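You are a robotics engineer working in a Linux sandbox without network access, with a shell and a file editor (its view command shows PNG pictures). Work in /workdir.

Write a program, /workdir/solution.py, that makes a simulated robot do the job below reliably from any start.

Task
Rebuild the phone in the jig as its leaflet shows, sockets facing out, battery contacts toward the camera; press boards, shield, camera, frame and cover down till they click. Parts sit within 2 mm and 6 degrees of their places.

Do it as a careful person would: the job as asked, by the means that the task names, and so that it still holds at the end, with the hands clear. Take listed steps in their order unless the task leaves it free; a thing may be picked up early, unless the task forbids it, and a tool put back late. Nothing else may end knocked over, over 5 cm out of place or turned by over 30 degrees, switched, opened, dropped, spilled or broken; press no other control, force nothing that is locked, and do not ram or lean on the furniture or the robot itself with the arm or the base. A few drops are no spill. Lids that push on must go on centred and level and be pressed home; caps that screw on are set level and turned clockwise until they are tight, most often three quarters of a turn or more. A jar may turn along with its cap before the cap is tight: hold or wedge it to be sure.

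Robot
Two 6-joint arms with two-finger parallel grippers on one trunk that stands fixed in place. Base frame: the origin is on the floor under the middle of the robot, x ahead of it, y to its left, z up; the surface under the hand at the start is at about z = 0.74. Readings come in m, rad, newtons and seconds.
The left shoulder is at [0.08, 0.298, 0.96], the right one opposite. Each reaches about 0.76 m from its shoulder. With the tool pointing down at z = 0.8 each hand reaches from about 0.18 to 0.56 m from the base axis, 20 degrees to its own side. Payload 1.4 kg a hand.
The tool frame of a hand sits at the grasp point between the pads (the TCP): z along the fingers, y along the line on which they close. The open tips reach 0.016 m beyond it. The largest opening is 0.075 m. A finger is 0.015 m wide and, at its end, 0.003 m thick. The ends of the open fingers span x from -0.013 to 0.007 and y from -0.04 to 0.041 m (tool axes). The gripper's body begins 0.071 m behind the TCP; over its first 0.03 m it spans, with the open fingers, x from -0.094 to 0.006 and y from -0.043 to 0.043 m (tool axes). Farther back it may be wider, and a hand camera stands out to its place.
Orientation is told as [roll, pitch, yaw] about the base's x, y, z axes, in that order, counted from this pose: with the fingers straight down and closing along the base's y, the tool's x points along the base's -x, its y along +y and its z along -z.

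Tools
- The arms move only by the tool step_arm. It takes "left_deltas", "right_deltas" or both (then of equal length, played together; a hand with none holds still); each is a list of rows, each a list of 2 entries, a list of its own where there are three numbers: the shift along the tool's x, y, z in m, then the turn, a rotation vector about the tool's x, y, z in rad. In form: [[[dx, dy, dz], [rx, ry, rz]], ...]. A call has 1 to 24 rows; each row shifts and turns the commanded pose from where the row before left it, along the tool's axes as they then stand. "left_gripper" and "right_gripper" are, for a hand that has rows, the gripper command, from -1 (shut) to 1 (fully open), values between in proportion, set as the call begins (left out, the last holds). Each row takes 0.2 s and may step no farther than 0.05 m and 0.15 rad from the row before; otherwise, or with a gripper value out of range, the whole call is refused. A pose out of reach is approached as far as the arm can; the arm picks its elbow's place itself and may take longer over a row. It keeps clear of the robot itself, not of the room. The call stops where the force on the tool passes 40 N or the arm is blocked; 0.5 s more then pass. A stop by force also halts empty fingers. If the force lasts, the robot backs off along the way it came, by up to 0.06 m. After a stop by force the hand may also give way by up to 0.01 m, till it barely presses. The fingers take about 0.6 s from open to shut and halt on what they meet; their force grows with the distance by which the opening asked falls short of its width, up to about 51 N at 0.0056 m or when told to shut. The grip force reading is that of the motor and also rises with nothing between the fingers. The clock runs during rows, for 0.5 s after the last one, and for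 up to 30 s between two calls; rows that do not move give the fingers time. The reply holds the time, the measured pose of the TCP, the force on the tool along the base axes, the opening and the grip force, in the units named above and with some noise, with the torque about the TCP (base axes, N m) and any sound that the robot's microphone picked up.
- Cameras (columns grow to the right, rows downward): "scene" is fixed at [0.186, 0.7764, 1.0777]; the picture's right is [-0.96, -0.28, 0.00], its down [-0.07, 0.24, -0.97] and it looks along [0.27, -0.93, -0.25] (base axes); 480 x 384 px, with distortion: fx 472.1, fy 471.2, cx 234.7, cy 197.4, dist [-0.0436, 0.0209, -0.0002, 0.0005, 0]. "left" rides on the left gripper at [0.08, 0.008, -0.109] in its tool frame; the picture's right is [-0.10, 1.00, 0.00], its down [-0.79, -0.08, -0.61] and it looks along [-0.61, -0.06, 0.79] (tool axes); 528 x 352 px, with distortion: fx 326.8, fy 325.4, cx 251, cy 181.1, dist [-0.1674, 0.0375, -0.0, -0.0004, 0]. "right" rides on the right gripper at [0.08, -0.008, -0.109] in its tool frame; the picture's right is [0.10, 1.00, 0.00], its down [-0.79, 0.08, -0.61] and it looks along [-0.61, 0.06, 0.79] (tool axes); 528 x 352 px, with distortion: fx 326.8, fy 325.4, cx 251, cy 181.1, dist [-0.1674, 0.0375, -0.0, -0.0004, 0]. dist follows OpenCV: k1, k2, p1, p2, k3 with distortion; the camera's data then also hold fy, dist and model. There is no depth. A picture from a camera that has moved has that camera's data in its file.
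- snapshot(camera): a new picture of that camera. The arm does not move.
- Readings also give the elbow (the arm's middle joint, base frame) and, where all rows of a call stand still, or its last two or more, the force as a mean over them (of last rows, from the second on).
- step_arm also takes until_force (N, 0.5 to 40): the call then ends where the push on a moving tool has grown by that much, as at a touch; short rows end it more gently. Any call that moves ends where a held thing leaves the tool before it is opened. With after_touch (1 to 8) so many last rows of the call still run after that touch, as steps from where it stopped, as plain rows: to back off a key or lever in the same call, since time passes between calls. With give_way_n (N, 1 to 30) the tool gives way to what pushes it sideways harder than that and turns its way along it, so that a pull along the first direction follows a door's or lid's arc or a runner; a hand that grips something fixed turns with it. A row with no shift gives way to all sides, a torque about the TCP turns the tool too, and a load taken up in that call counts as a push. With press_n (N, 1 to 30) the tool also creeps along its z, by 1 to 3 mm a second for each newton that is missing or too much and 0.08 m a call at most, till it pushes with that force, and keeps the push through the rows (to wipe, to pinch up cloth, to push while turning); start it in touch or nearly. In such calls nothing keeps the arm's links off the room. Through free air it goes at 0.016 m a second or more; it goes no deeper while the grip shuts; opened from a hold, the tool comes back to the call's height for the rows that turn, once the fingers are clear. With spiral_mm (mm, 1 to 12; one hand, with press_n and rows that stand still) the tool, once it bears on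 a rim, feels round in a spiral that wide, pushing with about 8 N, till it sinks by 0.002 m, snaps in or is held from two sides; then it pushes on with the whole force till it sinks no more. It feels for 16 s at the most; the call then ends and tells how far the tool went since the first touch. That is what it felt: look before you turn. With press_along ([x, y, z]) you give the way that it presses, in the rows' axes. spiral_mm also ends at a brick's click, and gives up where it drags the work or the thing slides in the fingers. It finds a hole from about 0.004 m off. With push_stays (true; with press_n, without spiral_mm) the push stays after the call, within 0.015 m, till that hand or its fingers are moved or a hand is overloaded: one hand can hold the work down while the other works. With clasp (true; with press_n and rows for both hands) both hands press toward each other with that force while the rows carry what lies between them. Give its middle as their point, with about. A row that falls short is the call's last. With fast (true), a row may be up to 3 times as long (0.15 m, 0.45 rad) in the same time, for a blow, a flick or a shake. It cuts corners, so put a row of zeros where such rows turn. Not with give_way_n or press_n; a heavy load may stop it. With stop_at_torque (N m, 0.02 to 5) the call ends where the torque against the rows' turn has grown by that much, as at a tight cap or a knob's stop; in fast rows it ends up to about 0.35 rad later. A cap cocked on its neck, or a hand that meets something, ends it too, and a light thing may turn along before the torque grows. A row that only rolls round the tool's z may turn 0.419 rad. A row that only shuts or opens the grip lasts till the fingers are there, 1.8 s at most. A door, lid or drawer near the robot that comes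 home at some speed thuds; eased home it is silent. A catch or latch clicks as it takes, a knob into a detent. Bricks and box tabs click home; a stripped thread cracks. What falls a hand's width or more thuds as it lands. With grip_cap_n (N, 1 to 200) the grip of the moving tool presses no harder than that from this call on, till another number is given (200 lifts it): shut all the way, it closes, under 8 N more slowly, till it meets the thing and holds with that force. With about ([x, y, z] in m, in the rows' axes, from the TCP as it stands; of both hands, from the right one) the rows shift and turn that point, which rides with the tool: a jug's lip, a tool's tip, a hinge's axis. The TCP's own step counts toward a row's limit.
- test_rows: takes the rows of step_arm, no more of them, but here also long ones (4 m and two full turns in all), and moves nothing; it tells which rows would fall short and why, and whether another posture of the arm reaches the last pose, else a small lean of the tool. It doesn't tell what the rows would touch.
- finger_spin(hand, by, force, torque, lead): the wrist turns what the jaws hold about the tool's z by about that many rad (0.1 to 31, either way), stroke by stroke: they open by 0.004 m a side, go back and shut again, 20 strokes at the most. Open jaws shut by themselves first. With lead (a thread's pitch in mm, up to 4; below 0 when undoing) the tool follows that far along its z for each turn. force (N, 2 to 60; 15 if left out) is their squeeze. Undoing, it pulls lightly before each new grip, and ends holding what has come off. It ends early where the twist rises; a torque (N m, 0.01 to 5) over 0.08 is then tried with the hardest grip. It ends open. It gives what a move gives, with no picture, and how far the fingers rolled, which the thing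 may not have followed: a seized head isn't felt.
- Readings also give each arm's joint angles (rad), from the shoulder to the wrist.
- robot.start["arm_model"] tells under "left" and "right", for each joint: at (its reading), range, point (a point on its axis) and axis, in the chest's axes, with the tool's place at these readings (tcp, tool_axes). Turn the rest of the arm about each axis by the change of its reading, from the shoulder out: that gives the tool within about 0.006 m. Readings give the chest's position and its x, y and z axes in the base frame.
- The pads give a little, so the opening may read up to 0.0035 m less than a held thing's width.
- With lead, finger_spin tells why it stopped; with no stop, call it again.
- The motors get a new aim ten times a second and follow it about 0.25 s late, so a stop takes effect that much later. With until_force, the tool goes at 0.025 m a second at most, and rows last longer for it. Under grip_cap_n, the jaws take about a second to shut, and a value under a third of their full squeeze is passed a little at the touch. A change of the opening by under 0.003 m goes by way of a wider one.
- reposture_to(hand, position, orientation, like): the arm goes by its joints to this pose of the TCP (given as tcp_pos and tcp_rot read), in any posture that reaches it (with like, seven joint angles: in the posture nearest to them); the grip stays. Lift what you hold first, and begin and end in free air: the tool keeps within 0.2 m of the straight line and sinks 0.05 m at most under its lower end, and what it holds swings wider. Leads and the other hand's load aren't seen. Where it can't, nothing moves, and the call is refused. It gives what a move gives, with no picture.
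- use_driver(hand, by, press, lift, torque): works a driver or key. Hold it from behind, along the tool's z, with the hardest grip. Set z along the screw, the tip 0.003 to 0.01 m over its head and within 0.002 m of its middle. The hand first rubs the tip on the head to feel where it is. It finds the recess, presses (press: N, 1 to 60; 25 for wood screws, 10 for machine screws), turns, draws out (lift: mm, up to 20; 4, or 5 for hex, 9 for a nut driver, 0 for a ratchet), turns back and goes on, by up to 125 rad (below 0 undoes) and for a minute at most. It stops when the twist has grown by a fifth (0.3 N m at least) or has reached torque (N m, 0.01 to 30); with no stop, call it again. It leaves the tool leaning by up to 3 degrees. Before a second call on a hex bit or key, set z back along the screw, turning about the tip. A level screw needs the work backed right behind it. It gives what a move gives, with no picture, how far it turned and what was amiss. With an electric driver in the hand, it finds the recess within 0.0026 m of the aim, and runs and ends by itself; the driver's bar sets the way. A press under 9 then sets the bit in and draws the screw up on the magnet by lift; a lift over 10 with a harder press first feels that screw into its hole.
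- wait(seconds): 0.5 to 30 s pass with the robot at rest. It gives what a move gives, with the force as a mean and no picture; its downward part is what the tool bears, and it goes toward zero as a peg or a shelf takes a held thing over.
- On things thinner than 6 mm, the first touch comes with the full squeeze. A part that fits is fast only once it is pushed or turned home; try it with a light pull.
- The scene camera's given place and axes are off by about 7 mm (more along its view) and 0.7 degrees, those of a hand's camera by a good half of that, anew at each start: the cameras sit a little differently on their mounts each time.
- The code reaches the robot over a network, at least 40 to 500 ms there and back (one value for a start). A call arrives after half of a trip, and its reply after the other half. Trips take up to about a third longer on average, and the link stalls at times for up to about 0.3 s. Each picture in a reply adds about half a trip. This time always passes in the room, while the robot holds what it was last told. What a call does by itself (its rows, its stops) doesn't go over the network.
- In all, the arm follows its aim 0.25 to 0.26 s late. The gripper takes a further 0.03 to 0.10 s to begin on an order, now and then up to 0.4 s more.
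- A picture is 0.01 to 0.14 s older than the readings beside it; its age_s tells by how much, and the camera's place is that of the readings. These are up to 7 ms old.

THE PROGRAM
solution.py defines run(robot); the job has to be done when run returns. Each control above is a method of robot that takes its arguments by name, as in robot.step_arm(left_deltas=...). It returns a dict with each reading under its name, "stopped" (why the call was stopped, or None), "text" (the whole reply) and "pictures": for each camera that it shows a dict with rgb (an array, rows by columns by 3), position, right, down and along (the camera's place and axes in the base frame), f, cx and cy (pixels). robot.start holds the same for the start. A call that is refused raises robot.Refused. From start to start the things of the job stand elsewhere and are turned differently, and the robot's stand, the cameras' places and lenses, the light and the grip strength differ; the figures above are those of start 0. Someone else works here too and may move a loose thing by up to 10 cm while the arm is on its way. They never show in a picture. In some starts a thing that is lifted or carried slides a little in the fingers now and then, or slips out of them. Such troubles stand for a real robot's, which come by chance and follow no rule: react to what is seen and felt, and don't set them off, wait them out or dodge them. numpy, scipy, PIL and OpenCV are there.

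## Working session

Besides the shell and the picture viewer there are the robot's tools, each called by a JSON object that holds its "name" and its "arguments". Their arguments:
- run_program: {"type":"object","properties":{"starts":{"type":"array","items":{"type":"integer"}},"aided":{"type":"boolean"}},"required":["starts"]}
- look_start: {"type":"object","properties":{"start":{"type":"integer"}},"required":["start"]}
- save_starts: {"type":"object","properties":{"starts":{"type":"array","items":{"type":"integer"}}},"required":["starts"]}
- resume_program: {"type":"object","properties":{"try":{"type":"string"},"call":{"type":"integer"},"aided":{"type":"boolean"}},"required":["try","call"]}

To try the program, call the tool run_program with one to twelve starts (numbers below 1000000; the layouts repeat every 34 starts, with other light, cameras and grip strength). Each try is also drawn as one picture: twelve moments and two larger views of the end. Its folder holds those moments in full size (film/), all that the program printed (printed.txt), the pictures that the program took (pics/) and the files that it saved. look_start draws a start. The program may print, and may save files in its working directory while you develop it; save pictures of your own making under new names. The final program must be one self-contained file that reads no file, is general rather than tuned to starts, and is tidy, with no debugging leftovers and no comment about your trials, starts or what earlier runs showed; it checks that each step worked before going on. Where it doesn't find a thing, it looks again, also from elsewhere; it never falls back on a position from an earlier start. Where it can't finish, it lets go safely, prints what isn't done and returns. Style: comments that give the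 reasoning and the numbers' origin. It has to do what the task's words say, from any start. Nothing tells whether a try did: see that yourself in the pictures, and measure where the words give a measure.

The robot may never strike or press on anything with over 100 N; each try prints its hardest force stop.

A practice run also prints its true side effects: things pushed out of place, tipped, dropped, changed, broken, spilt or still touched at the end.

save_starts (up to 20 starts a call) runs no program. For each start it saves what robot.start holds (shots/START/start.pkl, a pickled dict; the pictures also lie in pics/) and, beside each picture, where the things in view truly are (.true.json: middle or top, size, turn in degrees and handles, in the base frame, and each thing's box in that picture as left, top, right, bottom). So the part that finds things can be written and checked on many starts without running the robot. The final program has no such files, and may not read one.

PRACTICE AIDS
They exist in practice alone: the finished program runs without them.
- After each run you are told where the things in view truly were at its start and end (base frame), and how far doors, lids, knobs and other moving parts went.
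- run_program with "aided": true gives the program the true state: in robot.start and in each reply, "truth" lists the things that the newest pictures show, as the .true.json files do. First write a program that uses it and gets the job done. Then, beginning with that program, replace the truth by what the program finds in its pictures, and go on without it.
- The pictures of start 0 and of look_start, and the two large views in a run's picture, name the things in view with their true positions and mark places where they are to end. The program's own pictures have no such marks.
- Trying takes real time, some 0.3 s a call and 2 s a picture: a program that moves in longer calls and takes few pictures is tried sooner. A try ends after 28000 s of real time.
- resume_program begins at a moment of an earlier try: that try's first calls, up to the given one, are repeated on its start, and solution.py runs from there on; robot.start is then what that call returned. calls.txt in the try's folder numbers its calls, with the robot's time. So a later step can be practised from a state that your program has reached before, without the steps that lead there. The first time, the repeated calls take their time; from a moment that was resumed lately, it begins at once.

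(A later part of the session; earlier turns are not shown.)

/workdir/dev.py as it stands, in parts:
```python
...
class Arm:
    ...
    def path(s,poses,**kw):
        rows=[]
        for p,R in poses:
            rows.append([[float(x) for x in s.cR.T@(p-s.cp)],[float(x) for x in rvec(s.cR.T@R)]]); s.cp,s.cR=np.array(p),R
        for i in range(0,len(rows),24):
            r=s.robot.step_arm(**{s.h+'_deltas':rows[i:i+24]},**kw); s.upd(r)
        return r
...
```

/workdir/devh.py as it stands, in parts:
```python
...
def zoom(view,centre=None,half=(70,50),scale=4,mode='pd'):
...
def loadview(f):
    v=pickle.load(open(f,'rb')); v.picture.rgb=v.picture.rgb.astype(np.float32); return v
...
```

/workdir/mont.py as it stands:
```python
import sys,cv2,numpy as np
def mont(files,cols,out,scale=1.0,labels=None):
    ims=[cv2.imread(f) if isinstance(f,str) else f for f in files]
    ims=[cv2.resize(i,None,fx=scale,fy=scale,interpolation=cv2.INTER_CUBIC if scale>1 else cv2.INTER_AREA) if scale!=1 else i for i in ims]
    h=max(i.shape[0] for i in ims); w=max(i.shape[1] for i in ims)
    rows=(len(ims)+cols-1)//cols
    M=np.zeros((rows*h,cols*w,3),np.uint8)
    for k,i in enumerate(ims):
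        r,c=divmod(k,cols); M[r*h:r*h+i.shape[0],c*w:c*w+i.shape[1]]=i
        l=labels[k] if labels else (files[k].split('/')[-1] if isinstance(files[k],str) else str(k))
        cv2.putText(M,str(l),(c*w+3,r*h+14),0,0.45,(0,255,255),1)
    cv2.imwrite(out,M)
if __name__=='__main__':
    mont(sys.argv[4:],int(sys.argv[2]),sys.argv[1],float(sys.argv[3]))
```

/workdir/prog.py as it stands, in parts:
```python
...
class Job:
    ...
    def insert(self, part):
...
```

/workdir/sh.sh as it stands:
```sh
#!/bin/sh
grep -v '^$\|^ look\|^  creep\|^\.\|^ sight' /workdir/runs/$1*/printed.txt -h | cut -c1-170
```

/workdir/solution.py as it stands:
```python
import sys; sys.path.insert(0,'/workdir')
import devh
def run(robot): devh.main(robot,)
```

```bash
cd /workdir; ./sh.sh 023 | head -120
```

```text
===== logic board
pick[6] logic board left 0 35
picked[19] tip [-0.  -1.1  1.1] rot [-0.7  0.1  0.4] 15.2
hover[27]  edge [-0.2 -0.2  1.8 -0.9  0.5  0.2] F [-4.3  3.5  1. ] tips [13.  12.6  1.2] 15.2
   [30] t=55.8  ['heard: snap']
rubbed[31]  edge [ 0.2  0.2  0.2 -0.7  0.4  0.2] F [ 1.5 -1.4  5.1] tips [13.  12.6  1.2] 15.2
INSPECT[37] logic board [-0.1  0.3  0.5 -0.9  0.1  0. ] sd [0.2 0.5 0.4 0.3 0.3 0.2] ['snap']
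   TRUTH[37] logic board xy [-0.  0.] yaw 0.0 tilt 0 [0.768, 0.772] chassis [0.523, -0.002, 0.767] -90.0
===== shield
pick[37] shield left 0 30
picked[64] tip [-0.1  0.2  0.8] rot [ 1.2 -1.5  2. ] 19.8
hover[88]  edge [-0.1 -0.5  2.1  0.3  0.1 -0.4] F [-2.6  2.1  0.2] tips [-0.2 -0.7  0.6] 19.8
rubbed[93]  edge [ 0.3 -0.2  0.8  0.5 -0.  -0.3] F [-0.2 -1.1  2. ] tips [-0.2 -0.7  0.6] 19.8
   [95] t=114.8  ['heard: snap']
   [96] t=116.5  ['heard: pop']
the shield is not in its place
RECOVER[99] 23.7
   TRUTH[99] shield xy [-1.  -0.6] yaw 1.0 tilt 0 [0.77, 0.772] chassis [0.523, -0.002, 0.767] -90.0
SEARCH[99]
the jig is not to be seen
RECOVER[108] 23.7
   TRUTH[108] shield xy [-1.  -0.6] yaw 1.0 tilt 0 [0.77, 0.772] chassis [0.523, -0.002, 0.767] -90.0
SEARCH[108]
the jig is not to be seen
RECOVER[116] 23.7
   TRUTH[116] shield xy [-1.  -0.6] yaw 1.0 tilt 0 [0.77, 0.772] chassis [0.523, -0.002, 0.767] -90.0
SEARCH[116]
the jig is not to be seen
RECOVER[124] 23.7
   TRUTH[124] shield xy [-1.  -0.6] yaw 1.0 tilt 0 [0.77, 0.772] chassis [0.523, -0.002, 0.767] -90.0
SEARCH[124]
the jig is not to be seen
RECOVER[132] 23.7
   TRUTH[132] shield xy [-1.  -0.6] yaw 1.0 tilt 0 [0.77, 0.772] chassis [0.523, -0.002, 0.767] -90.0
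SEARCH[132]
the jig is not to be seen
RECOVER[140] 23.7
   TRUTH[140] shield xy [-1.  -0.6] yaw 1.0 tilt 0 [0.77, 0.772] chassis [0.523, -0.002, 0.767] -90.0
SEARCH[140]
the jig is not to be seen
RECOVER[148] 23.7
   TRUTH[148] shield xy [-1.  -0.6] yaw 1.0 tilt 0 [0.77, 0.772] chassis [0.523, -0.002, 0.767] -90.0
SEARCH[148]
the jig is not to be seen
RECOVER[156] 23.7
   TRUTH[156] shield xy [-1.  -0.6] yaw 1.0 tilt 0 [0.77, 0.772] chassis [0.523, -0.002, 0.767] -90.0
SEARCH[156]
the jig is not to be seen
RECOVER[164] 23.7
   TRUTH[164] shield xy [-1.  -0.6] yaw 1.0 tilt 0 [0.77, 0.772] chassis [0.523, -0.002, 0.767] -90.0
SEARCH[164]
the jig is not to be seen
RECOVER[172] 23.7
   TRUTH[172] shield xy [-1.  -0.6] yaw 1.0 tilt 0 [0.77, 0.772] chassis [0.523, -0.002, 0.767] -90.0
SEARCH[172]
the jig is not to be seen
RECOVER[180] 23.7
   TRUTH[180] shield xy [-1.  -0.6] yaw 1.0 tilt 0 [0.77, 0.772] chassis [0.523, -0.002, 0.767] -90.0
SEARCH[180]
the jig is not to be seen
RECOVER[188] 23.7
   TRUTH[188] shield xy [-1.  -0.6] yaw 1.0 tilt 0 [0.77, 0.772] chassis [0.523, -0.002, 0.767] -90.0
SEARCH[188]
the jig is not to be seen
RECOVER[196] 23.7
   TRUTH[196] shield xy [-1.  -0.6] yaw 1.0 tilt 0 [0.77, 0.772] chassis [0.523, -0.002, 0.767] -90.0
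Traceback (most recent call last):
  File "/workdir/devh.py", line 108, in main
    if J.bench.parts[i] not in J.bench.built: J.install(J.bench.parts[i])
                                              ~~~~~~~~~^^^^^^^^^^^^^^^^^^
  File "/workdir/devh.py", line 74, in g
    r=f(self,*a,**k)
  File "/workdir/prog.py", line 1482, in install
    raise Trouble(f"the {part.name} does not get into its place")
prog.Trouble: the shield does not get into its place
END calls 196 real 564
```

```bash
cd /workdir; grep -v '^$' runs/023_start41/printed.txt | sed -n '/^hover\[88\]/,/RECOVER\[108\]/p' | cut -c1-170; python3 - <<'EOF'
import sys,glob; sys.path.insert(0,'/workdir')
from devh import *
from mont import mont
fs=sorted(glob.glob('/workdir/runs/023_start41/z/*.pkl')); print([f[-7:-4] for f in fs]); fs=[f for f in fs if int(f[-7:-4]) in(37,93,99)]
ims=[];ls=[]
for f in fs:
    v=loadview(f); ims.append(zoom(v,'chassis',(110,90),2.4,'pd')); ls.append(f[-7:-4])
mont(ims,1,'/workdir/v/a.png',0.9,labels=ls)
EOF
ls runs/023_start41/pics | head -70 | tr '\n' ' '
```

```text
hover[88]  edge [-0.1 -0.5  2.1  0.3  0.1 -0.4] F [-2.6  2.1  0.2] tips [-0.2 -0.7  0.6] 19.8
.push[92] [0.  0.  1.5] edge [ 0.3 -0.7  0.3  0.3 -0.1 -0.4] F [-0.2 -1.1  2. ] tips [-0.2 -0.7  0.6] 19.8
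 look[93] l 0.3s q0.53 d [-0.3 -0.3  0.4 -0.1 -0.2 -0.1] jig0.47 cha0.55 fin0.68 shi0.81
.look[93]  edge [ 0.3 -0.2  0.8  0.5 -0.  -0.3] F [-0.2 -1.1  2. ] tips [-0.2 -0.7  0.6] 19.8
rubbed[93]  edge [ 0.3 -0.2  0.8  0.5 -0.  -0.3] F [-0.2 -1.1  2. ] tips [-0.2 -0.7  0.6] 19.8
.push[94] [0 0 3] edge [ 0.3 -0.2 -0.1  0.5 -0.  -0.3] F [-2.5  1.2  2.7] tips [-0.2 -0.7  0.6] 19.8
   [95] t=114.8  ['heard: snap']
.push[95] [0.  0.  4.5] edge [ 0.5 -0.2 -0.6  0.5 -0.  -0.3] F [ 2.  -1.3  4.4] tips [-0.2 -0.7  0.6] 19.8
   [96] t=116.5  ['heard: pop']
the shield is not in its place
RECOVER[99] 23.7
   TRUTH[99] shield xy [-1.  -0.6] yaw 1.0 tilt 0 [0.77, 0.772] chassis [0.523, -0.002, 0.767] -90.0
SEARCH[99]
 sight[102] right jig False 
 sight[104] right jig False 
 sight[106] right jig False 
 sight[108] right jig False 
the jig is not to be seen
RECOVER[108] 23.7
['009', '013', '016', '018', '021', '024', '027', '037', '039', '042', '055', '061', '063', '066', '071', '075', '077', '088', '093']
000_left.json 000_left.png 000_right.json 000_right.png 000_scene.json 000_scene.png 004_left.json 004_left.png 008_right.json 008_right.png 012_left.json 012_left.png 017_left.json 017_left.png 020_left.json 020_left.png 023_left.json 023_left.png 026_left.json 026_left.png 030_left.json 030_left.png 033_left.json 033_left.png 045_left.json 045_left.png 048_left.json 048_left.png 051_left.json 051_left.png 066_left.json 066_left.png 073_left.json 073_left.png 075_left.json 075_left.png 079_left.json 079_left.png 084_left.json 084_left.png 089_left.json 089_left.png 091_left.json 091_left.png 104_left.json 104_left.png 109_left.json 109_left.png 121_right.json 121_right.png 123_right.json 123_right.png 126_right.json 126_right.png 128_right.json 128_right.png 131_right.json 131_right.png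 133_right.json 133_right.png 136_right.json 136_right.png 138_right.json 138_right.png 141_right.json 141_right.png 143_right.json 143_right.png 146_right.json 146_right.png 
```

View /workdir/v/a.png

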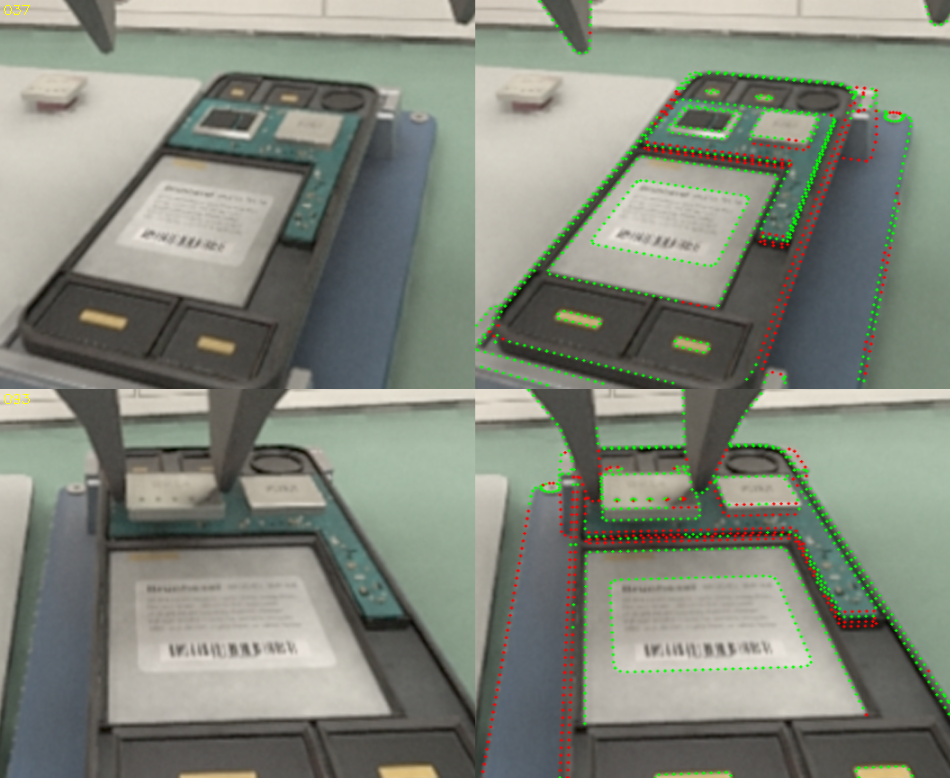

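```bash
cd /workdir; ls; wc -l src/*.py devh.py; cat build.sh mk.sh sh.sh; ls runs
```

```text
__pycache__
ba.py
build.sh
dev.py
devh.py
exp1.py
exp2.py
exp3.py
exp4.py
exp5.py
exp6.py
exp7.py
greyV2.pkl
jigV2.pkl
kin.py
layouts.pkl
m_all.py
m_finger.py
mk.sh
models.py
mont.py
old
par.json
pics
prog.py
runs
sh.sh
shots
solution.py
src
start0
t24.py
t5.py
tools.py
u1.py
u2.py
u3.py
u4.py
u5.py
u6.py
u7.py
v
vis.py
whiteV3.pkl
   80 src/a_geometry.py
  204 src/b_shapes.py
  313 src/c_vision.py
  244 src/d_arm.py
  251 src/e_bench.py
  390 src/f_job.py
  110 devh.py
 1592 total
#!/bin/sh
cd /workdir; cat src/[a-z]_*.py > prog.py
#!/bin/sh
cd /workdir; ./build.sh; python3 -c "import devh" && printf "import sys; sys.path.insert(0,'/workdir')\nimport devh\ndef run(robot): devh.main(robot,$1)\n" > solution.py; date
#!/bin/sh
grep -v '^$\|^ look\|^  creep\|^\.\|^ sight' /workdir/runs/$1*/printed.txt -h | cut -c1-170
002_start1
004_start0
005_start0
006_start0
007_start28
007_start30
008_start0
008_start5
009_start0
009_start5
010_start0
011_start0
012_start0
012_start5
013_start0
014_start0
015_start0
016_start0
017_start0
018_start0
018_start7
019_start0
019_start7
020_start0
021_start41
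022_start41
023_start41
```

```bash
cd /workdir; cat src/a_geometry.py src/b_shapes.py
```

```text
import copy
import itertools
import re

import cv2
import numpy as np
from scipy.linalg import block_diag
from scipy.ndimage import gaussian_filter1d
from scipy.spatial import ConvexHull
from scipy.spatial.transform import Rotation


# ---------------------------------------------------------------------------------------------
# Poses are 4 x 4 matrices in mm. A twist is a small shift (mm) followed by a turn (rad), and a
# spread is the covariance of such a twist.

def turn(vector):
    return cv2.Rodrigues(np.array(vector, float))[0]


def pose(position=(0, 0, 0), axes=None, yaw=0.0):
    matrix = np.eye(4)
    matrix[:3, :3] = turn([0, 0, np.radians(yaw)]) if axes is None else axes
    matrix[:3, 3] = position
    return matrix


def inverse(matrix):
    return np.linalg.inv(matrix)


def apply(matrix, points):
    return np.asarray(points, float) @ matrix[:3, :3].T + matrix[:3, 3]


def from_twist(twist):
    return pose(twist[:3], turn(twist[3:]))


def to_twist(matrix):
    return np.r_[matrix[:3, 3], Rotation.from_matrix(matrix[:3, :3]).as_rotvec()]


def twist_between(start, end):
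    """The shift and the turn from one pose to another, both along the room's axes."""
    return to_twist(pose(end[:3, 3] - start[:3, 3], end[:3, :3] @ start[:3, :3].T))


def moved(start, twist):
    return pose(start[:3, 3] + twist[:3], turn(twist[3:]) @ start[:3, :3])


def raised(start, height):
    return pose([0, 0, height]) @ start


def adjoint(matrix):
    """Carries a twist from the axes of a pose into those that the pose is given in."""
    axes = matrix[:3, :3]
    return np.block([[axes, np.cross(matrix[:3, 3], axes, axisb=0, axisc=0)], [np.zeros((3, 3)), axes]])


def spread(shift, degrees):
    """A spread from standard deviations along and about the three axes."""
    return np.diag(np.r_[np.broadcast_to(shift, 3), np.radians(np.broadcast_to(degrees, 3))] ** 2)


def root(covariance):
    values, vectors = np.linalg.eigh(covariance)
    return vectors * np.sqrt(np.maximum(values, 0))


def yaw_of(matrix):
    return np.degrees(np.arctan2(matrix[1, 0], matrix[0, 0]))


def lean_of(matrix):
    return np.degrees(np.arccos(np.clip(matrix[2, 2], -1, 1)))


# ---------------------------------------------------------------------------------------------
# Shapes. Each thing is a few convex solids. Its origin is the middle of its underside, and its
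# y runs toward the camera end of the phone. Sizes (mm) and colours (RGB) are measured from
# pictures of the hand cameras, to about 0.2 mm. A fourth colour entry of 1 marks a shiny face.

class Solid:
    """A convex body: the planes that bound it, its edges and its colours."""

    def __init__(self, low, high, top, side=None):
        low, high = np.asarray(low, float), np.asarray(high, float)
        self.corners = np.vstack([low, high])
        planes = ConvexHull(self.corners).equations
        self.planes = planes[np.unique(planes.round(4), axis=0, return_index=True)[1]]
        self.edges = np.concatenate([np.stack([high, np.roll(high, -1, 0)], 1),
                                     np.stack([low, np.roll(low, -1, 0)], 1),
                                     np.stack([low, high], 1)])
        self.top = np.r_[top, 0][:4].astype(float)
        self.side = self.top * [0.7, 0.7, 0.7, 1] if side is None else np.r_[side, 0][:4].astype(float)
        if high[0, 2] - low[0, 2] < 0.1:
            self.edges = self.edges[:len(high)]

    def placed(self, at):
        twin = copy.copy(self)
        twin.corners, twin.edges, twin.planes = apply(at, self.corners), apply(at, self.edges), self.planes @ inverse(at)
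        return twin


def span(half_x, half_y, x=0.0, y=0.0):
    return x - half_x, x + half_x, y - half_y, y + half_y


def outline(limits, radius, steps):
    """The corners of a rectangle (left, right, near, far), themselves rounded in so many steps."""
    left, right, near, far = limits
    radius = min(radius, (right - left) / 2 - 0.01, (far - near) / 2 - 0.01)
    centres = [(right - radius, far - radius), (left + radius, far - radius),
               (left + radius, near + radius), (right - radius, near + radius)]
    angles = np.linspace(0, np.pi / 2, steps + 1)
    return np.array([(x + radius * np.cos(angle), y + radius * np.sin(angle))
                     for quarter, (x, y) in enumerate(centres) for angle in angles + quarter * np.pi / 2])


def prism(corners, low, high, top, side=None):
    ones = np.ones((len(corners), 1))
    return Solid(np.hstack([corners, low * ones]), np.hstack([corners, max(high, low + 0.02) * ones]), top, side)


def block(limits, low, high, top, side=None, radius=0.0):
    return prism(outline(limits, radius, 0 if radius == 0 else 2 if radius < 2 else 4), low, high, top, side)


def disc(radius, low, high, top, side=None, x=0.0, y=0.0):
    return block(span(radius, radius, x, y), low, high, top, side, radius)


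def patch(limits, height, colour, radius=0.0):
    """Print on a face."""
    return block(limits, height, height, colour, colour, radius)


def wall(half_x, half_y, radius, width, low, high, top, side):
    """A wall of that width just inside a rounded rectangle."""
    outer = outline(span(half_x, half_y), radius, 3)
    inner = outline(span(half_x - width, half_y - width), radius - width, 3)
    return [prism(np.array([outer[i - 1], outer[i], inner[i], inner[i - 1]]), low, high, top, side)
            for i in range(len(outer))]


MAT_COLOUR = (108, 138, 115)
SILVER, SILVER_SIDE = (130, 132, 122, 1), (105, 106, 96, 1)
CHIP, DARK = (42, 43, 42), (22, 22, 21)
PINK, PINK_SIDE = (165, 110, 118), (85, 56, 58)
BOTH = (-1, 1)


def jig_shape():
    blue, steel, steel_side = (50, 72, 105), (120, 125, 125, 1), (80, 92, 95)
    solids = [block(span(41.8, 79.7), -24, -16.9, blue, (32, 50, 70), 5.6), block(span(22, 48.5), -16.9, 0, blue, blue)]
    solids += [disc(3, -15.3, -15.3, (130, 132, 130), x=36 * i, y=74 * j) for i in BOTH for j in BOTH]
    for j in BOTH:
        solids += [block(span(31.9, 6.8, y=55.2 * j), -16.9, 0.3, (95, 98, 98), steel_side),
                   block(span(31.9, 1.55, y=60.45 * j), 0.3, 1.1, steel, steel_side)]
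        solids += [block(span(1.55, 5.3, 30.35 * i, 53.6 * j), 0.3, 1.1, steel, steel_side) for i in BOTH]
    return solids


def chassis_shape():
    gold, bed = (165, 125, 65), (85, 85, 72, 1)
    return [block(span(27.5, 57.5), 0, 3.1, (36, 36, 35), (33, 33, 31), 6.7),
            *wall(27.5, 57.5, 6.7, 1.0, 3.1, 4.4, (44, 44, 42), (30, 30, 29)),
            block((-24.45, 24.45, 11, 36), 3.1, 4, bed, DARK), block((18.45, 24.45, -18, 11), 3.1, 4, bed, DARK),
            patch(span(20, 23, -4.45, -15.5), 3.12, (135, 137, 135)),
            patch((-20, 11.1, -27.6, -2.5), 3.16, (160, 162, 160), 1.5),
            patch(span(1.9, 1, -17.55, 46.4), 3.2, gold), patch(span(2.45, 1, 0, 45.95), 3.2, gold),
            patch(span(4.85, 1, -10.5, -48), 3.2, gold), patch(span(3.45, 1, 14.1, -48), 3.2, gold)]


def white_board_shape():
    posts = [(2.7, 4.5, -56, -14), (3.2, 3.4, 40, -14), (5.6, 4, 22, -60), (6.1, 4.6, 34, 56),
             (3.7, 3.9, -8, -14), (8.2, 3.9, -42, -60), (17, 8.3, -46, 54), (1.8, 5.8, -24.6, 28.8)]
    return [block(span(84.5, 84.5), 0, 5.6, (165, 165, 162), (95, 98, 92), 5.6),
            *(block(span(*post), 5.6, 12 if post[2] == 34 else 14, PINK, PINK_SIDE) for post in posts)]


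def grey_board_shape():
    return [block(span(84.8, 99.9), 0, 5.3, (105, 108, 112, 1), (70, 72, 75, 1), 5.7),
            block(span(15.1, 12, 0, -76), 5.3, 14, PINK, PINK_SIDE)]


def logic_shape():
    teal, teal_side, fence = (38, 88, 86), (25, 48, 44), (150, 150, 143, 1)
    return [block((-24.55, 24.55, 1.9, 27.1), 0, 1, teal, teal_side), block((18.4, 24.55, -27.1, 1.9), 0, 1, teal, teal_side),
            block(span(7.9, 6.95, 13, 14.6), 1, 3.6, SILVER, SILVER_SIDE),
            block(span(8.6, 6.5, -11, 14.6), 1, 2.6, fence, fence), patch(span(7.6, 5.5, -11, 14.6), 2.6, (38, 44, 46))]


def shield_shape():
    return [block(span(10.15, 8.15), 0, 2.7, (155, 157, 145, 1), SILVER_SIDE),
            *(patch(span(0.4, 0.4, 3.5 * i, -4.4), 2.7, CHIP) for i in range(-2, 3))]


def buzzer_shape():
    return [disc(5.4, 0, 4.3, (140, 105, 45, 1), (125, 100, 45)), disc(3.5, 4.3, 4.8, CHIP, CHIP)]


def earphone_shape():
    return [block(span(4.4, 6.9), 0, 4.8, (42, 76, 125), (33, 50, 80)), patch(span(3.3, 1.6, -0.3, -3.4), 4.8, (125, 105, 60, 1))]


def camera_shape():
    return [block(span(5.9, 5.9), 0, 5.25, SILVER, SILVER_SIDE), disc(4.35, 5.25, 7.2, (45, 45, 48), (28, 28, 28)),
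            disc(2.2, 7.2, 7.2, (40, 62, 90))]


def speaker_shape():
    return [block(span(8.4, 6.05), 0, 4.6, (50, 52, 50), (34, 36, 34)),
            patch(span(7.35, 5.1), 4.62, (165, 167, 165), 2.6), patch(span(5.55, 3.35), 4.66, (55, 57, 58), 1.9)]


def port_shape():
    return [block(span(12, 6.15), 0, 1.2, (42, 110, 52), (30, 66, 33)),
            block(span(4.2, 3.05, 0.5, -2.9), 1.2, 4.35, SILVER, SILVER_SIDE),
            block(span(4.4, 2.65, 0.5, 3.4), 1.2, 4, CHIP, DARK), block(span(2, 1.8, -8.9), 1.2, 1.8, (115, 95, 48))]


def frame_shape():
    white, white_side = (185, 190, 186), (150, 158, 148)
    left, right, near, far = -25.5, 15.9, -39.1, 8.1        # the battery's window
    deck = outline(span(28.2, 58.3), 7.3, 3)
    pieces = [np.vstack([deck[deck[:, 1] > 0], [(-28.2, far), (28.2, far)]]),
              np.vstack([deck[deck[:, 1] < 0], [(28.2, near), (-28.2, near)]]),
              outline((-28.2, left, near, far), 0, 0), outline((right, 28.2, near, far), 0, 0)]
    screws = [(-21.9, 50), (-21.9, 14.3), (21.2, 30.1), (21.2, 14.2), (20.1, -42.3), (-0.5, -53.2)]
    return [*wall(29.55, 59.7, 8.8, 1.6, 0, 4.4, white, white_side), *wall(28.2, 58.3, 7.3, 1.2, 4.4, 7, white, white_side),
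            *(prism(piece, 7, 7.45, white, white_side) for piece in pieces),
            patch(span(6.55, 6, -0.3, 46.4), 7.45, (70, 55, 58, 1)),
            *(patch(span(0.95, 0.95, x, y), 7.45, (70, 72, 70)) for x, y in screws),
            *(patch(span(5.3, 0.3, 13.65, -48 + 2.2 * i), 7.45, (65, 60, 60)) for i in (-1, 0, 1))]


def battery_shape():
    yellow = (135, 140, 40)
    return [block(span(19.7, 22.8), 0, 5.9, (42, 42, 38), (30, 33, 30), 0.85),
            patch((-18.6, 18.7, -22.2, -17.3), 5.9, yellow), patch((-11.5, 11.6, -2.1, 6.1), 5.9, yellow),
            patch((-17.1, -5.9, 19, 22.6), 5.9, (140, 112, 60))]       # the contacts, at the end of +y


def cover_shape():
    return [block(span(29.4, 59.55), 0, 4.3, (150, 45, 45), (95, 34, 32), 9),
            patch(span(5.35, 5.35, 0.1, 46.5), 4.3, (40, 36, 36, 1), 4), disc(1.8, 4.3, 4.3, (190, 185, 165), x=11.15, y=46.7),
            *(patch(span(5.4, 0.3, 13.85, -48.2 + 2.2 * i), 4.3, (50, 22, 22)) for i in (-1, 0, 1))]


def fingers_shape(gap):
    """Both fingers along the tool's axes; their side toward the camera is flat, at x = 6.5."""
    grey = (52, 54, 53)
    # For each cross section: z, x of the back, how far the inner face recedes, thickness.
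    sections = [(16, -5.8, 0, 2.8), (-10.6, -28, 0.6, 6.9), (-45, -61.8, 3.5, 18.4), (-80, -90, 3.5, 23)]
    solids = []
    for side in BOTH:
        rings = [[(back, side * (gap / 2 + inner), z), (6.5, side * (gap / 2 + inner), z),
                  (6.5, side * (gap / 2 + inner + thick), z), (back, side * (gap / 2 + inner + 1), z)]
                 for z, back, inner, thick in sections]
        tip, shank, base = (Solid(upper, lower, grey, grey) for lower, upper in zip(rings, rings[1:]))
        shank.edges, base.edges = shank.edges[8:], base.edges[:0]       # the base only hides things
        solids += [tip, shank, base]
    return solids


class Thing:
    """A shape, its pose and the spread of that. The pose of what a hand carries is in its camera's axes."""

    def __init__(self, name, solids):
        self.name = name
        self.pose, self.spread, self.carried = None, np.zeros((6, 6)), False
        self.reshape(solids)

    def reshape(self, solids):
        self.solids = solids
        self.edges = np.concatenate([solid.edges for solid in solids])
        self.corners = np.concatenate([solid.corners for solid in solids])
        self.height = self.corners[:, 2].max()
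```

```bash
cd /workdir; cat src/c_vision.py
```

```text
# ---------------------------------------------------------------------------------------------
# Seeing. The readings are off by more than the parts may be, so every pose that matters comes
# from laying the shapes' edges over those of a picture.

class Picture:
    """A picture, addressed in the pixels of an ideal pinhole camera centred on its axis."""

    def __init__(self, data):
        self.rgb = np.asarray(data["rgb"], np.float32)
        self.f = data["f"]
        self.scale = np.array([data["f"], data.get("fy", data["f"])])
        self.centre = np.array([data["cx"], data["cy"]])
        self.dist = data.get("dist", np.zeros(5))
        axes = np.array([data["right"], data["down"], data["along"]]).T
        self.pose = pose(1000 * np.array(data["position"]), Rotation.from_matrix(axes).as_matrix())

    def halved(self):
        small = copy.copy(self)
        small.rgb, small.f, small.scale, small.centre = cv2.pyrDown(self.rgb), self.f / 2, self.scale / 2, self.centre / 2
        return small

    def project(self, points):
        return self.f * points[..., :2] / np.maximum(points[..., 2:], 1.0)

    def pixels(self, uv):
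        k1, k2, p1, p2, k3 = self.dist
        x, y = uv[..., 0] / self.f, uv[..., 1] / self.f
        r2 = np.minimum(x * x + y * y, 2.0)         # the lens's polynomial folds back far outside the picture
        radial = 1 + r2 * (k1 + r2 * (k2 + r2 * k3))
        bent = np.stack([x * radial + 2 * p1 * x * y + p2 * (r2 + 2 * x * x),
                         y * radial + 2 * p2 * x * y + p1 * (r2 + 2 * y * y)], -1)
        return bent * self.scale + self.centre

    def inside(self, uv, margin=2):
        xy = self.pixels(uv)
        return ((xy >= margin) & (xy <= np.array(self.rgb.shape[1::-1]) - 1 - margin)).all(-1)

    def sample(self, uv):
        xy = self.pixels(uv).astype(np.float32)
        return cv2.remap(self.rgb, xy, None, cv2.INTER_CUBIC, borderMode=cv2.BORDER_REPLICATE)


def cast(rays, placed):
    """Depth, colour and owner of what each ray (x / z, y / z) meets first, of (thing, pose in the camera)."""
    shape = rays.shape[:-1]
    u, v = np.ascontiguousarray(rays.reshape(-1, 2).T)
    rays = np.array([u, v, np.ones(len(u))])
    depth, owner = np.full(len(u), 1e6), np.full(len(u), -1)
    colour = np.tile(np.r_[MAT_COLOUR, 0.0], (len(u), 1))
    for index, (thing, at) in enumerate(placed):
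        for solid in thing.solids:
            corners = apply(at, solid.corners)
            box = corners[:, :2] / np.maximum(corners[:, 2:], 1.0)
            low, high = box.min(0), box.max(0)
            near = np.flatnonzero((u >= low[0]) & (u <= high[0]) & (v >= low[1]) & (v <= high[1]))
            normals = solid.planes[:, :3] @ at[:3, :3].T
            outside = solid.planes[:, 3] - normals @ at[:3, 3]
            front = outside > 0
            if not len(near) or not front.any():
                continue
            # In terms of 1 / depth, a ray enters at the least value of the faces turned to the camera.
            nearness = (normals / -outside[:, None]) @ rays[:, near]
            face, enter = nearness[front].argmin(0), nearness[front].min(0)
            hit = (enter > nearness[~front].max(0)) & (enter * depth[near] > 1)
            depth[near[hit]], owner[near[hit]] = 1 / enter[hit], index
            upward = solid.planes[front, 2][face[hit]] > 0.7
            colour[near[hit]] = np.where(upward[:, None], solid.top, solid.side)
    return depth.reshape(shape), colour.reshape(shape + (4,)), owner.reshape(shape)


class Edges:
    """Points on the visible edges of the first few placed things, and where the picture has each."""

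    SPACING = 3.5       # px between the points of an edge
    STEP = 0.5          # px between the samples of a profile across it
    HALF = 6            # samples to either side that make up a profile; the lens blurs by about 1 px

    def __init__(self, picture, placed, count, reach):
        rows = np.vstack([self.strew(picture, *placed[index], index) for index in range(count)])
        rows = rows[picture.inside(picture.project(rows[:, :3]), 4)]
        uv, normal = picture.project(rows[:, :3]), rows[:, [4, 3]] * [1, -1]
        depth, colour, _ = cast(self.across(uv, normal, np.array([-0.05, 0.05])) / picture.f, placed)
        seen = (depth.min(1) > rows[:, 2] - 0.3) & (np.abs(colour[:, 0] - colour[:, 1]).max(1) > 12)
        self.points, self.uv, self.normal = rows[seen, :3], uv[seen], normal[seen]
        self.weight, self.owner = rows[seen, 5], rows[seen, 6].astype(int)
        self.place = self.worth = np.zeros((0, 3))
        if seen.any():
            self.find(picture, placed, reach, colour[seen, :, 3].max(1) > 0)

    def strew(self, picture, thing, at, index):
        """Rows of: point in the camera, direction in the picture, weight, index."""
        ends = apply(at, thing.edges)
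        ends = ends[ends[:, :, 2].min(1) > 10]
        line = np.diff(picture.project(ends), axis=1)[:, 0]
        length = np.linalg.norm(line, axis=1)
        count = np.where(length < 0.8, 0, np.maximum(1, np.round(length / self.SPACING))).astype(int)
        which = np.repeat(np.arange(len(ends)), count)
        share = (np.arange(len(which)) - np.repeat(np.cumsum(count) - count, count) + 0.5) / count[which]
        start, end = ends[which, 0], ends[which, 1]
        along = share * start[:, 2] / (share * start[:, 2] + (1 - share) * end[:, 2])
        return np.c_[start + along[:, None] * (end - start), line[which] / length[which, None],
                     np.minimum(1, length[which] / count[which] / self.SPACING), np.full(len(which), index)]

    @staticmethod
    def across(uv, normal, offsets):
        return uv[:, None] + offsets[:, None] * normal[:, None]

    def find(self, picture, placed, reach, shiny):
        """Sets the three best places of each point along its normal (px), and their worth (0 to 1)."""
        step, half, extra = self.STEP, self.HALF, round(reach / self.STEP)
        offsets = np.arange(-half, half + 1) * step
        window = np.exp(-0.5 * (offsets / 2.0) ** 2)

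        # The change of colour to be expected across the edge, neighbouring edges included.
        near = self.across(self.uv, self.normal, (np.arange(-half - 1, half + 1) + 0.5) * step)
        expected = np.diff(cast(near / picture.f, placed)[1][..., :3], axis=1)
        expected = gaussian_filter1d(expected, 0.9 / step, axis=1, mode="constant")
        size = np.sqrt((expected ** 2).sum(2) @ window)[:, None] + 1e-3

        # The change found in the picture, averaged along the edge against the grain.
        far = self.across(self.uv, self.normal, (np.arange(-half - extra - 1, half + extra + 1) + 0.5) * step)
        along = (self.normal[:, ::-1] * [-1, 1])[:, None]
        found = sum(picture.sample(far + side * along) for side in (-1.2, 0, 1.2)) / 3
        found = gaussian_filter1d(np.diff(found, axis=1), 0.5 / step, axis=1)
        found = np.lib.stride_tricks.sliding_window_view(found, len(window), axis=1)
        response = np.einsum("nsck,nkc->ns", found, window[:, None] * expected) / size
        energy = np.sqrt(np.einsum("nsck,nsck,k->ns", found, found, window))
        gain = response / size

        # A shiny face may mirror anything, so a plain step of any colour counts as its edge too.
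        bump = np.exp(-0.5 * (offsets / 0.9) ** 2)
        plain = np.linalg.norm(found[shiny] @ (bump * window / np.sqrt(window @ bump ** 2)), axis=2)
        odd = plain.max(1) > 1.4 * response[shiny].max(1)
        odd_rows = np.flatnonzero(shiny)[odd]
        response[odd_rows], gain[shiny] = plain[odd], 1
        self.weight[odd_rows] *= 0.5

        # A peak is worth more the more alike the profiles are, in form and, within what light does, in size.
        before, middle, after = response[:, :-2], response[:, 1:-1], response[:, 2:]
        likeness, gain = middle / (energy[:, 1:-1] + 1), gain[:, 1:-1]
        worth = (np.clip((likeness - 0.45) / 0.35, 0, 1) * np.clip((gain - 0.15) / 0.35, 0, 1)
                 * np.clip(4 / np.maximum(gain, 1e-3) - 0.5, 0.3, 1) * np.clip(middle / 10, 0, 1))
        worth *= (middle > before) & (middle >= after)
        place = step * (np.arange(1 - extra, extra) + 0.5 * (after - before) / np.maximum(2 * middle - after - before, 1e-6))
        best = np.argsort(-worth, axis=1)[:, :3]
        self.worth = np.take_along_axis(worth, best, 1) * self.weight[:, None]
        self.place = np.where(self.worth > 0, np.take_along_axis(place, best, 1), 0)

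    def slopes(self, picture, frame):
        """How far each point moves along its normal (px) for a twist of that frame."""
        depth = self.points[:, 2:]
        pull = picture.f * np.c_[self.normal / depth, -(self.normal * self.points[:, :2]).sum(1, keepdims=True) / depth ** 2]
        pull = pull @ frame[:3, :3]
        return np.c_[pull, np.cross(apply(inverse(frame), self.points), pull)]


def agreement(place, worth, shift, scale):
    """For points shifted so: the weight and the place of the peak that suits each best."""
    weights = worth / (1 + ((place - shift[:, None]) / scale) ** 2) ** 2
    best = weights.argmax(1), np.arange(len(place))
    return weights[best[::-1]], place[best[::-1]]


def refine(slopes, place, worth, centre, start, scales):
    """A robust fit of unknowns that are expected at centre, give or take 1. Gives them, their score, their precision."""
    unknowns = start
    for scale in scales:
        weights, places = agreement(place, worth, slopes @ unknowns, scale)
        weighted = slopes.T * (weights / scale ** 2)
        precision = weighted @ slopes + np.eye(len(start))
        unknowns = np.linalg.solve(precision, weighted @ places + centre)
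    score = agreement(place, worth, slopes @ unknowns, 1.5 * scales[-1])[0].sum() - 0.5 * np.sum((unknowns - centre) ** 2)
    return unknowns, score, precision


def explore(slopes, place, worth, centre):
    """The same where wrong edges may lie nearer than the right ones: refines the best of many random guesses."""
    guesses = centre + np.random.default_rng(0).standard_normal((1200, len(centre))) * np.linspace(0.3, 1.5, 1200)[:, None]
    some = slice(None, None, 1 + len(place) // 250)
    misses = place[some] - (guesses @ slopes[some].T)[..., None]
    scores = (worth[some] / (1 + misses ** 2 / 6) ** 2).max(2).sum(1) - 0.5 * ((guesses - centre) ** 2).sum(1)
    starts = [np.zeros(len(centre)), *guesses[np.argsort(-scores)[:10]]]
    return max((refine(slopes, place, worth, centre, start, (3, 2.2, 1.6, 1.2, 1, 0.8)) for start in starts), key=lambda fit: fit[1])[0]


class View:
    """The poses of a camera and of the traced things that explain a picture best. Other things only hide these."""

    def __init__(self, picture, camera, pivot, camera_spread, traced, others=(), guess=None):
        self.picture, self.traced, self.others = picture, list(traced), list(others)
        self.first_camera, self.pivot = camera, pose(pivot)
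        self.first_poses = [thing.pose for thing in traced]
        # Six unknowns for the camera (about the pivot) and for each thing, in units of their spreads.
        self.roots = [root(camera_spread)] + [root(thing.spread) for thing in traced]
        self.unknowns = np.zeros((len(self.roots), 6)) if guess is None else guess
        self.update()
        for level, reach in ((picture.halved(), 11), (picture, 7), (picture, 3), (picture, 2.5)):
            self.fit(level, reach)

    def update(self):
        twists = [from_twist(factor @ unknowns) for factor, unknowns in zip(self.roots, self.unknowns)]
        self.camera = self.pivot @ twists[0] @ inverse(self.pivot) @ self.first_camera
        self.poses = [first @ twist for first, twist in zip(self.first_poses, twists[1:])]
        room = inverse(self.camera)
        poses = self.poses + [thing.pose for thing in self.others]
        self.placed = [(thing, at if thing.carried else room @ at) for thing, at in zip(self.traced + self.others, poses)]

    def fit(self, picture, reach):
        edges = Edges(picture, self.placed, len(self.traced), reach)
        standing = ~np.array([thing.carried for thing in self.traced])[edges.owner]
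        blocks = [-edges.slopes(picture, inverse(self.camera) @ self.pivot) * standing[:, None]]
        blocks += [edges.slopes(picture, at) * (edges.owner == index)[:, None]
                   for index, (_, at) in enumerate(self.placed[:len(self.traced)])]
        blocks = [block_slopes @ factor for block_slopes, factor in zip(blocks, self.roots)]

        # Whatever may be more than 1 px off is first sought by itself, the camera before the things.
        steps, shift = np.zeros_like(self.unknowns), np.zeros(len(edges.place))
        for index, slopes in enumerate(blocks if reach > 3 else []):
            rows = slopes.any(1)
            if rows.any() and np.sqrt((slopes[rows] ** 2).sum(1).mean()) > 1:
                steps[index] = explore(slopes[rows], edges.place[rows] - shift[rows, None], edges.worth[rows], -self.unknowns[index])
                shift += slopes @ steps[index]
        slopes = np.hstack(blocks)
        steps, _, precision = refine(slopes, edges.place, edges.worth, -self.unknowns.ravel(), steps.ravel(),
                                              (1.5, 1.2, 1, 0.8, 0.7, 0.7))
        self.unknowns = self.unknowns + steps.reshape(-1, 6)
        factors = block_diag(*self.roots)
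        self.covariance = factors @ np.linalg.solve(precision, factors.T)
        self.found = np.bincount(edges.owner, agreement(edges.place, edges.worth, slopes @ steps, 1.0)[0], len(self.traced))
        self.sought = np.bincount(edges.owner, edges.weight, len(self.traced))
        # A third of the edges finds a peak by chance, so a fit gains nothing by bringing more of them into view.
        self.merit = self.found.sum() - 0.3 * self.sought.sum() - 0.5 * np.sum(self.unknowns ** 2)
        self.update()

    def support(self, *things):
        """The share of those things' edges that the picture bears out."""
        which = [self.traced.index(thing) for thing in things]
        return self.found[which].sum() / (self.sought[which].sum() + 1)

    def spread_of(self, thing=None):
        first = 0 if thing is None else 6 * self.traced.index(thing) + 6
        return self.covariance[first:first + 6, first:first + 6]

    def pose_of(self, thing):
        return self.poses[self.traced.index(thing)]


def best_view(picture, camera, pivot, camera_spread, traced, others=(), good=0.6, restarts=6):
    """Edges are sought within 22 px only, so where the first fit is poor it is begun anew elsewhere."""
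    best = View(picture, camera, pivot, camera_spread, traced, others)
    random = np.random.default_rng(0)
    for _ in range(restarts):
        if best.support(*traced) > good:
            break
        guess = 1.3 * random.standard_normal(best.unknowns.shape)
        best = max(best, View(picture, camera, pivot, camera_spread, traced, others, guess), key=lambda view: view.merit)
    return best


class Plan:
    """A picture redrawn as if from above, for a level plane; in it a thing of unknown place and turn can be sought."""

    def __init__(self, picture, camera, hiding, limits, height, cell):
        self.camera, self.height, self.cell = camera, height, cell
        self.corner = np.array([limits[0], limits[2]], float)
        x, y = np.meshgrid(np.arange(limits[0], limits[1], cell), np.arange(limits[2], limits[3], cell))
        points = apply(inverse(camera), np.stack([x, y, np.full(x.shape, height)], -1))
        uv = picture.project(points)
        self.seen = picture.inside(uv) & (points[..., 2] > 30) & (cast(uv / picture.f, hiding)[2] < 0)
        self.seen = cv2.erode(self.seen.astype(np.uint8), np.ones((3, 3))) > 0
        self.rgb = cv2.GaussianBlur(picture.sample(uv), (0, 0), 0.7)
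        self.rgb[~self.seen] = np.median(self.rgb[self.seen], axis=0) if self.seen.any() else 0

    def paint(self, solids, at, slant, radius, ground):
        """The solids as this plan would show them round its middle cell, lowest first; and what they cover."""
        size = 2 * radius + 1
        canvas = np.tile(np.float32([*ground, 0]), (2 * size, 2 * size, 1))
        for corners, solid in sorted(((apply(at @ offset, solid.corners), solid) for offset, solid in solids),
                                     key=lambda pair: pair[0][:, 2].max()):
            flat = (corners[:, :2] + (corners[:, 2:] - self.height) * slant) / self.cell + radius + 0.25
            flat = np.round(16 * flat).astype(np.int32)
            cv2.fillConvexPoly(canvas, cv2.convexHull(flat), (*solid.side[:3], 1), shift=3)
            cv2.fillConvexPoly(canvas, flat[len(flat) // 2:], (*solid.top[:3], 1), shift=3)
        canvas = cv2.GaussianBlur(cv2.resize(canvas, (size, size), interpolation=cv2.INTER_AREA), (0, 0), 0.7)
        return canvas[..., :3], canvas[..., 3]

    def matches(self, solids, foot, yaws, tile, ground=MAT_COLOUR, count=4):
        """The likeliest poses of (offset, solid) pairs that stand at that height, with their correlation."""
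        reach = max(np.linalg.norm(apply(offset, solid.corners)[:, :2], axis=1).max() for offset, solid in solids)
        radius, side = int(reach / self.cell) + 3, int(tile / self.cell)
        padded = cv2.copyMakeBorder(self.rgb, *[radius] * 4, cv2.BORDER_REPLICATE)
        found = []
        # A thing is seen at a slant that changes across the plan, so it is painted anew for each tile.
        for row, column in itertools.product(range(0, self.seen.shape[0], side), range(0, self.seen.shape[1], side)):
            seen = self.seen[row:row + side, column:column + side]
            if seen.mean() < 0.05:
                continue
            area = padded[row:row + len(seen) + 2 * radius, column:column + seen.shape[1] + 2 * radius]
            middle = self.corner + self.cell * (np.array([column, row]) + side / 2)
            slant = (middle - self.camera[:2, 3]) / (self.camera[2, 3] - self.height)
            for yaw in yaws:
                template = self.paint(solids, pose([0, 0, foot], yaw=yaw), slant, radius, ground)[0]
                likeness = cv2.matchTemplate(area, np.ascontiguousarray(template), cv2.TM_CCOEFF_NORMED)
                _, score, _, cell = cv2.minMaxLoc(likeness)
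                found.append((score, pose([*(self.corner + self.cell * (np.array(cell) + [column, row])), foot], yaw=yaw)))
        kept = []
        for score, at in sorted(found, key=lambda pair: -pair[0]):
            if len(kept) < count and all(np.linalg.norm(to_twist(inverse(other) @ at) * [1, 1, 1, 0, 0, reach]) > 0.4 * reach
                                         for _, other in kept):
                kept.append((score, at))
        return kept
```

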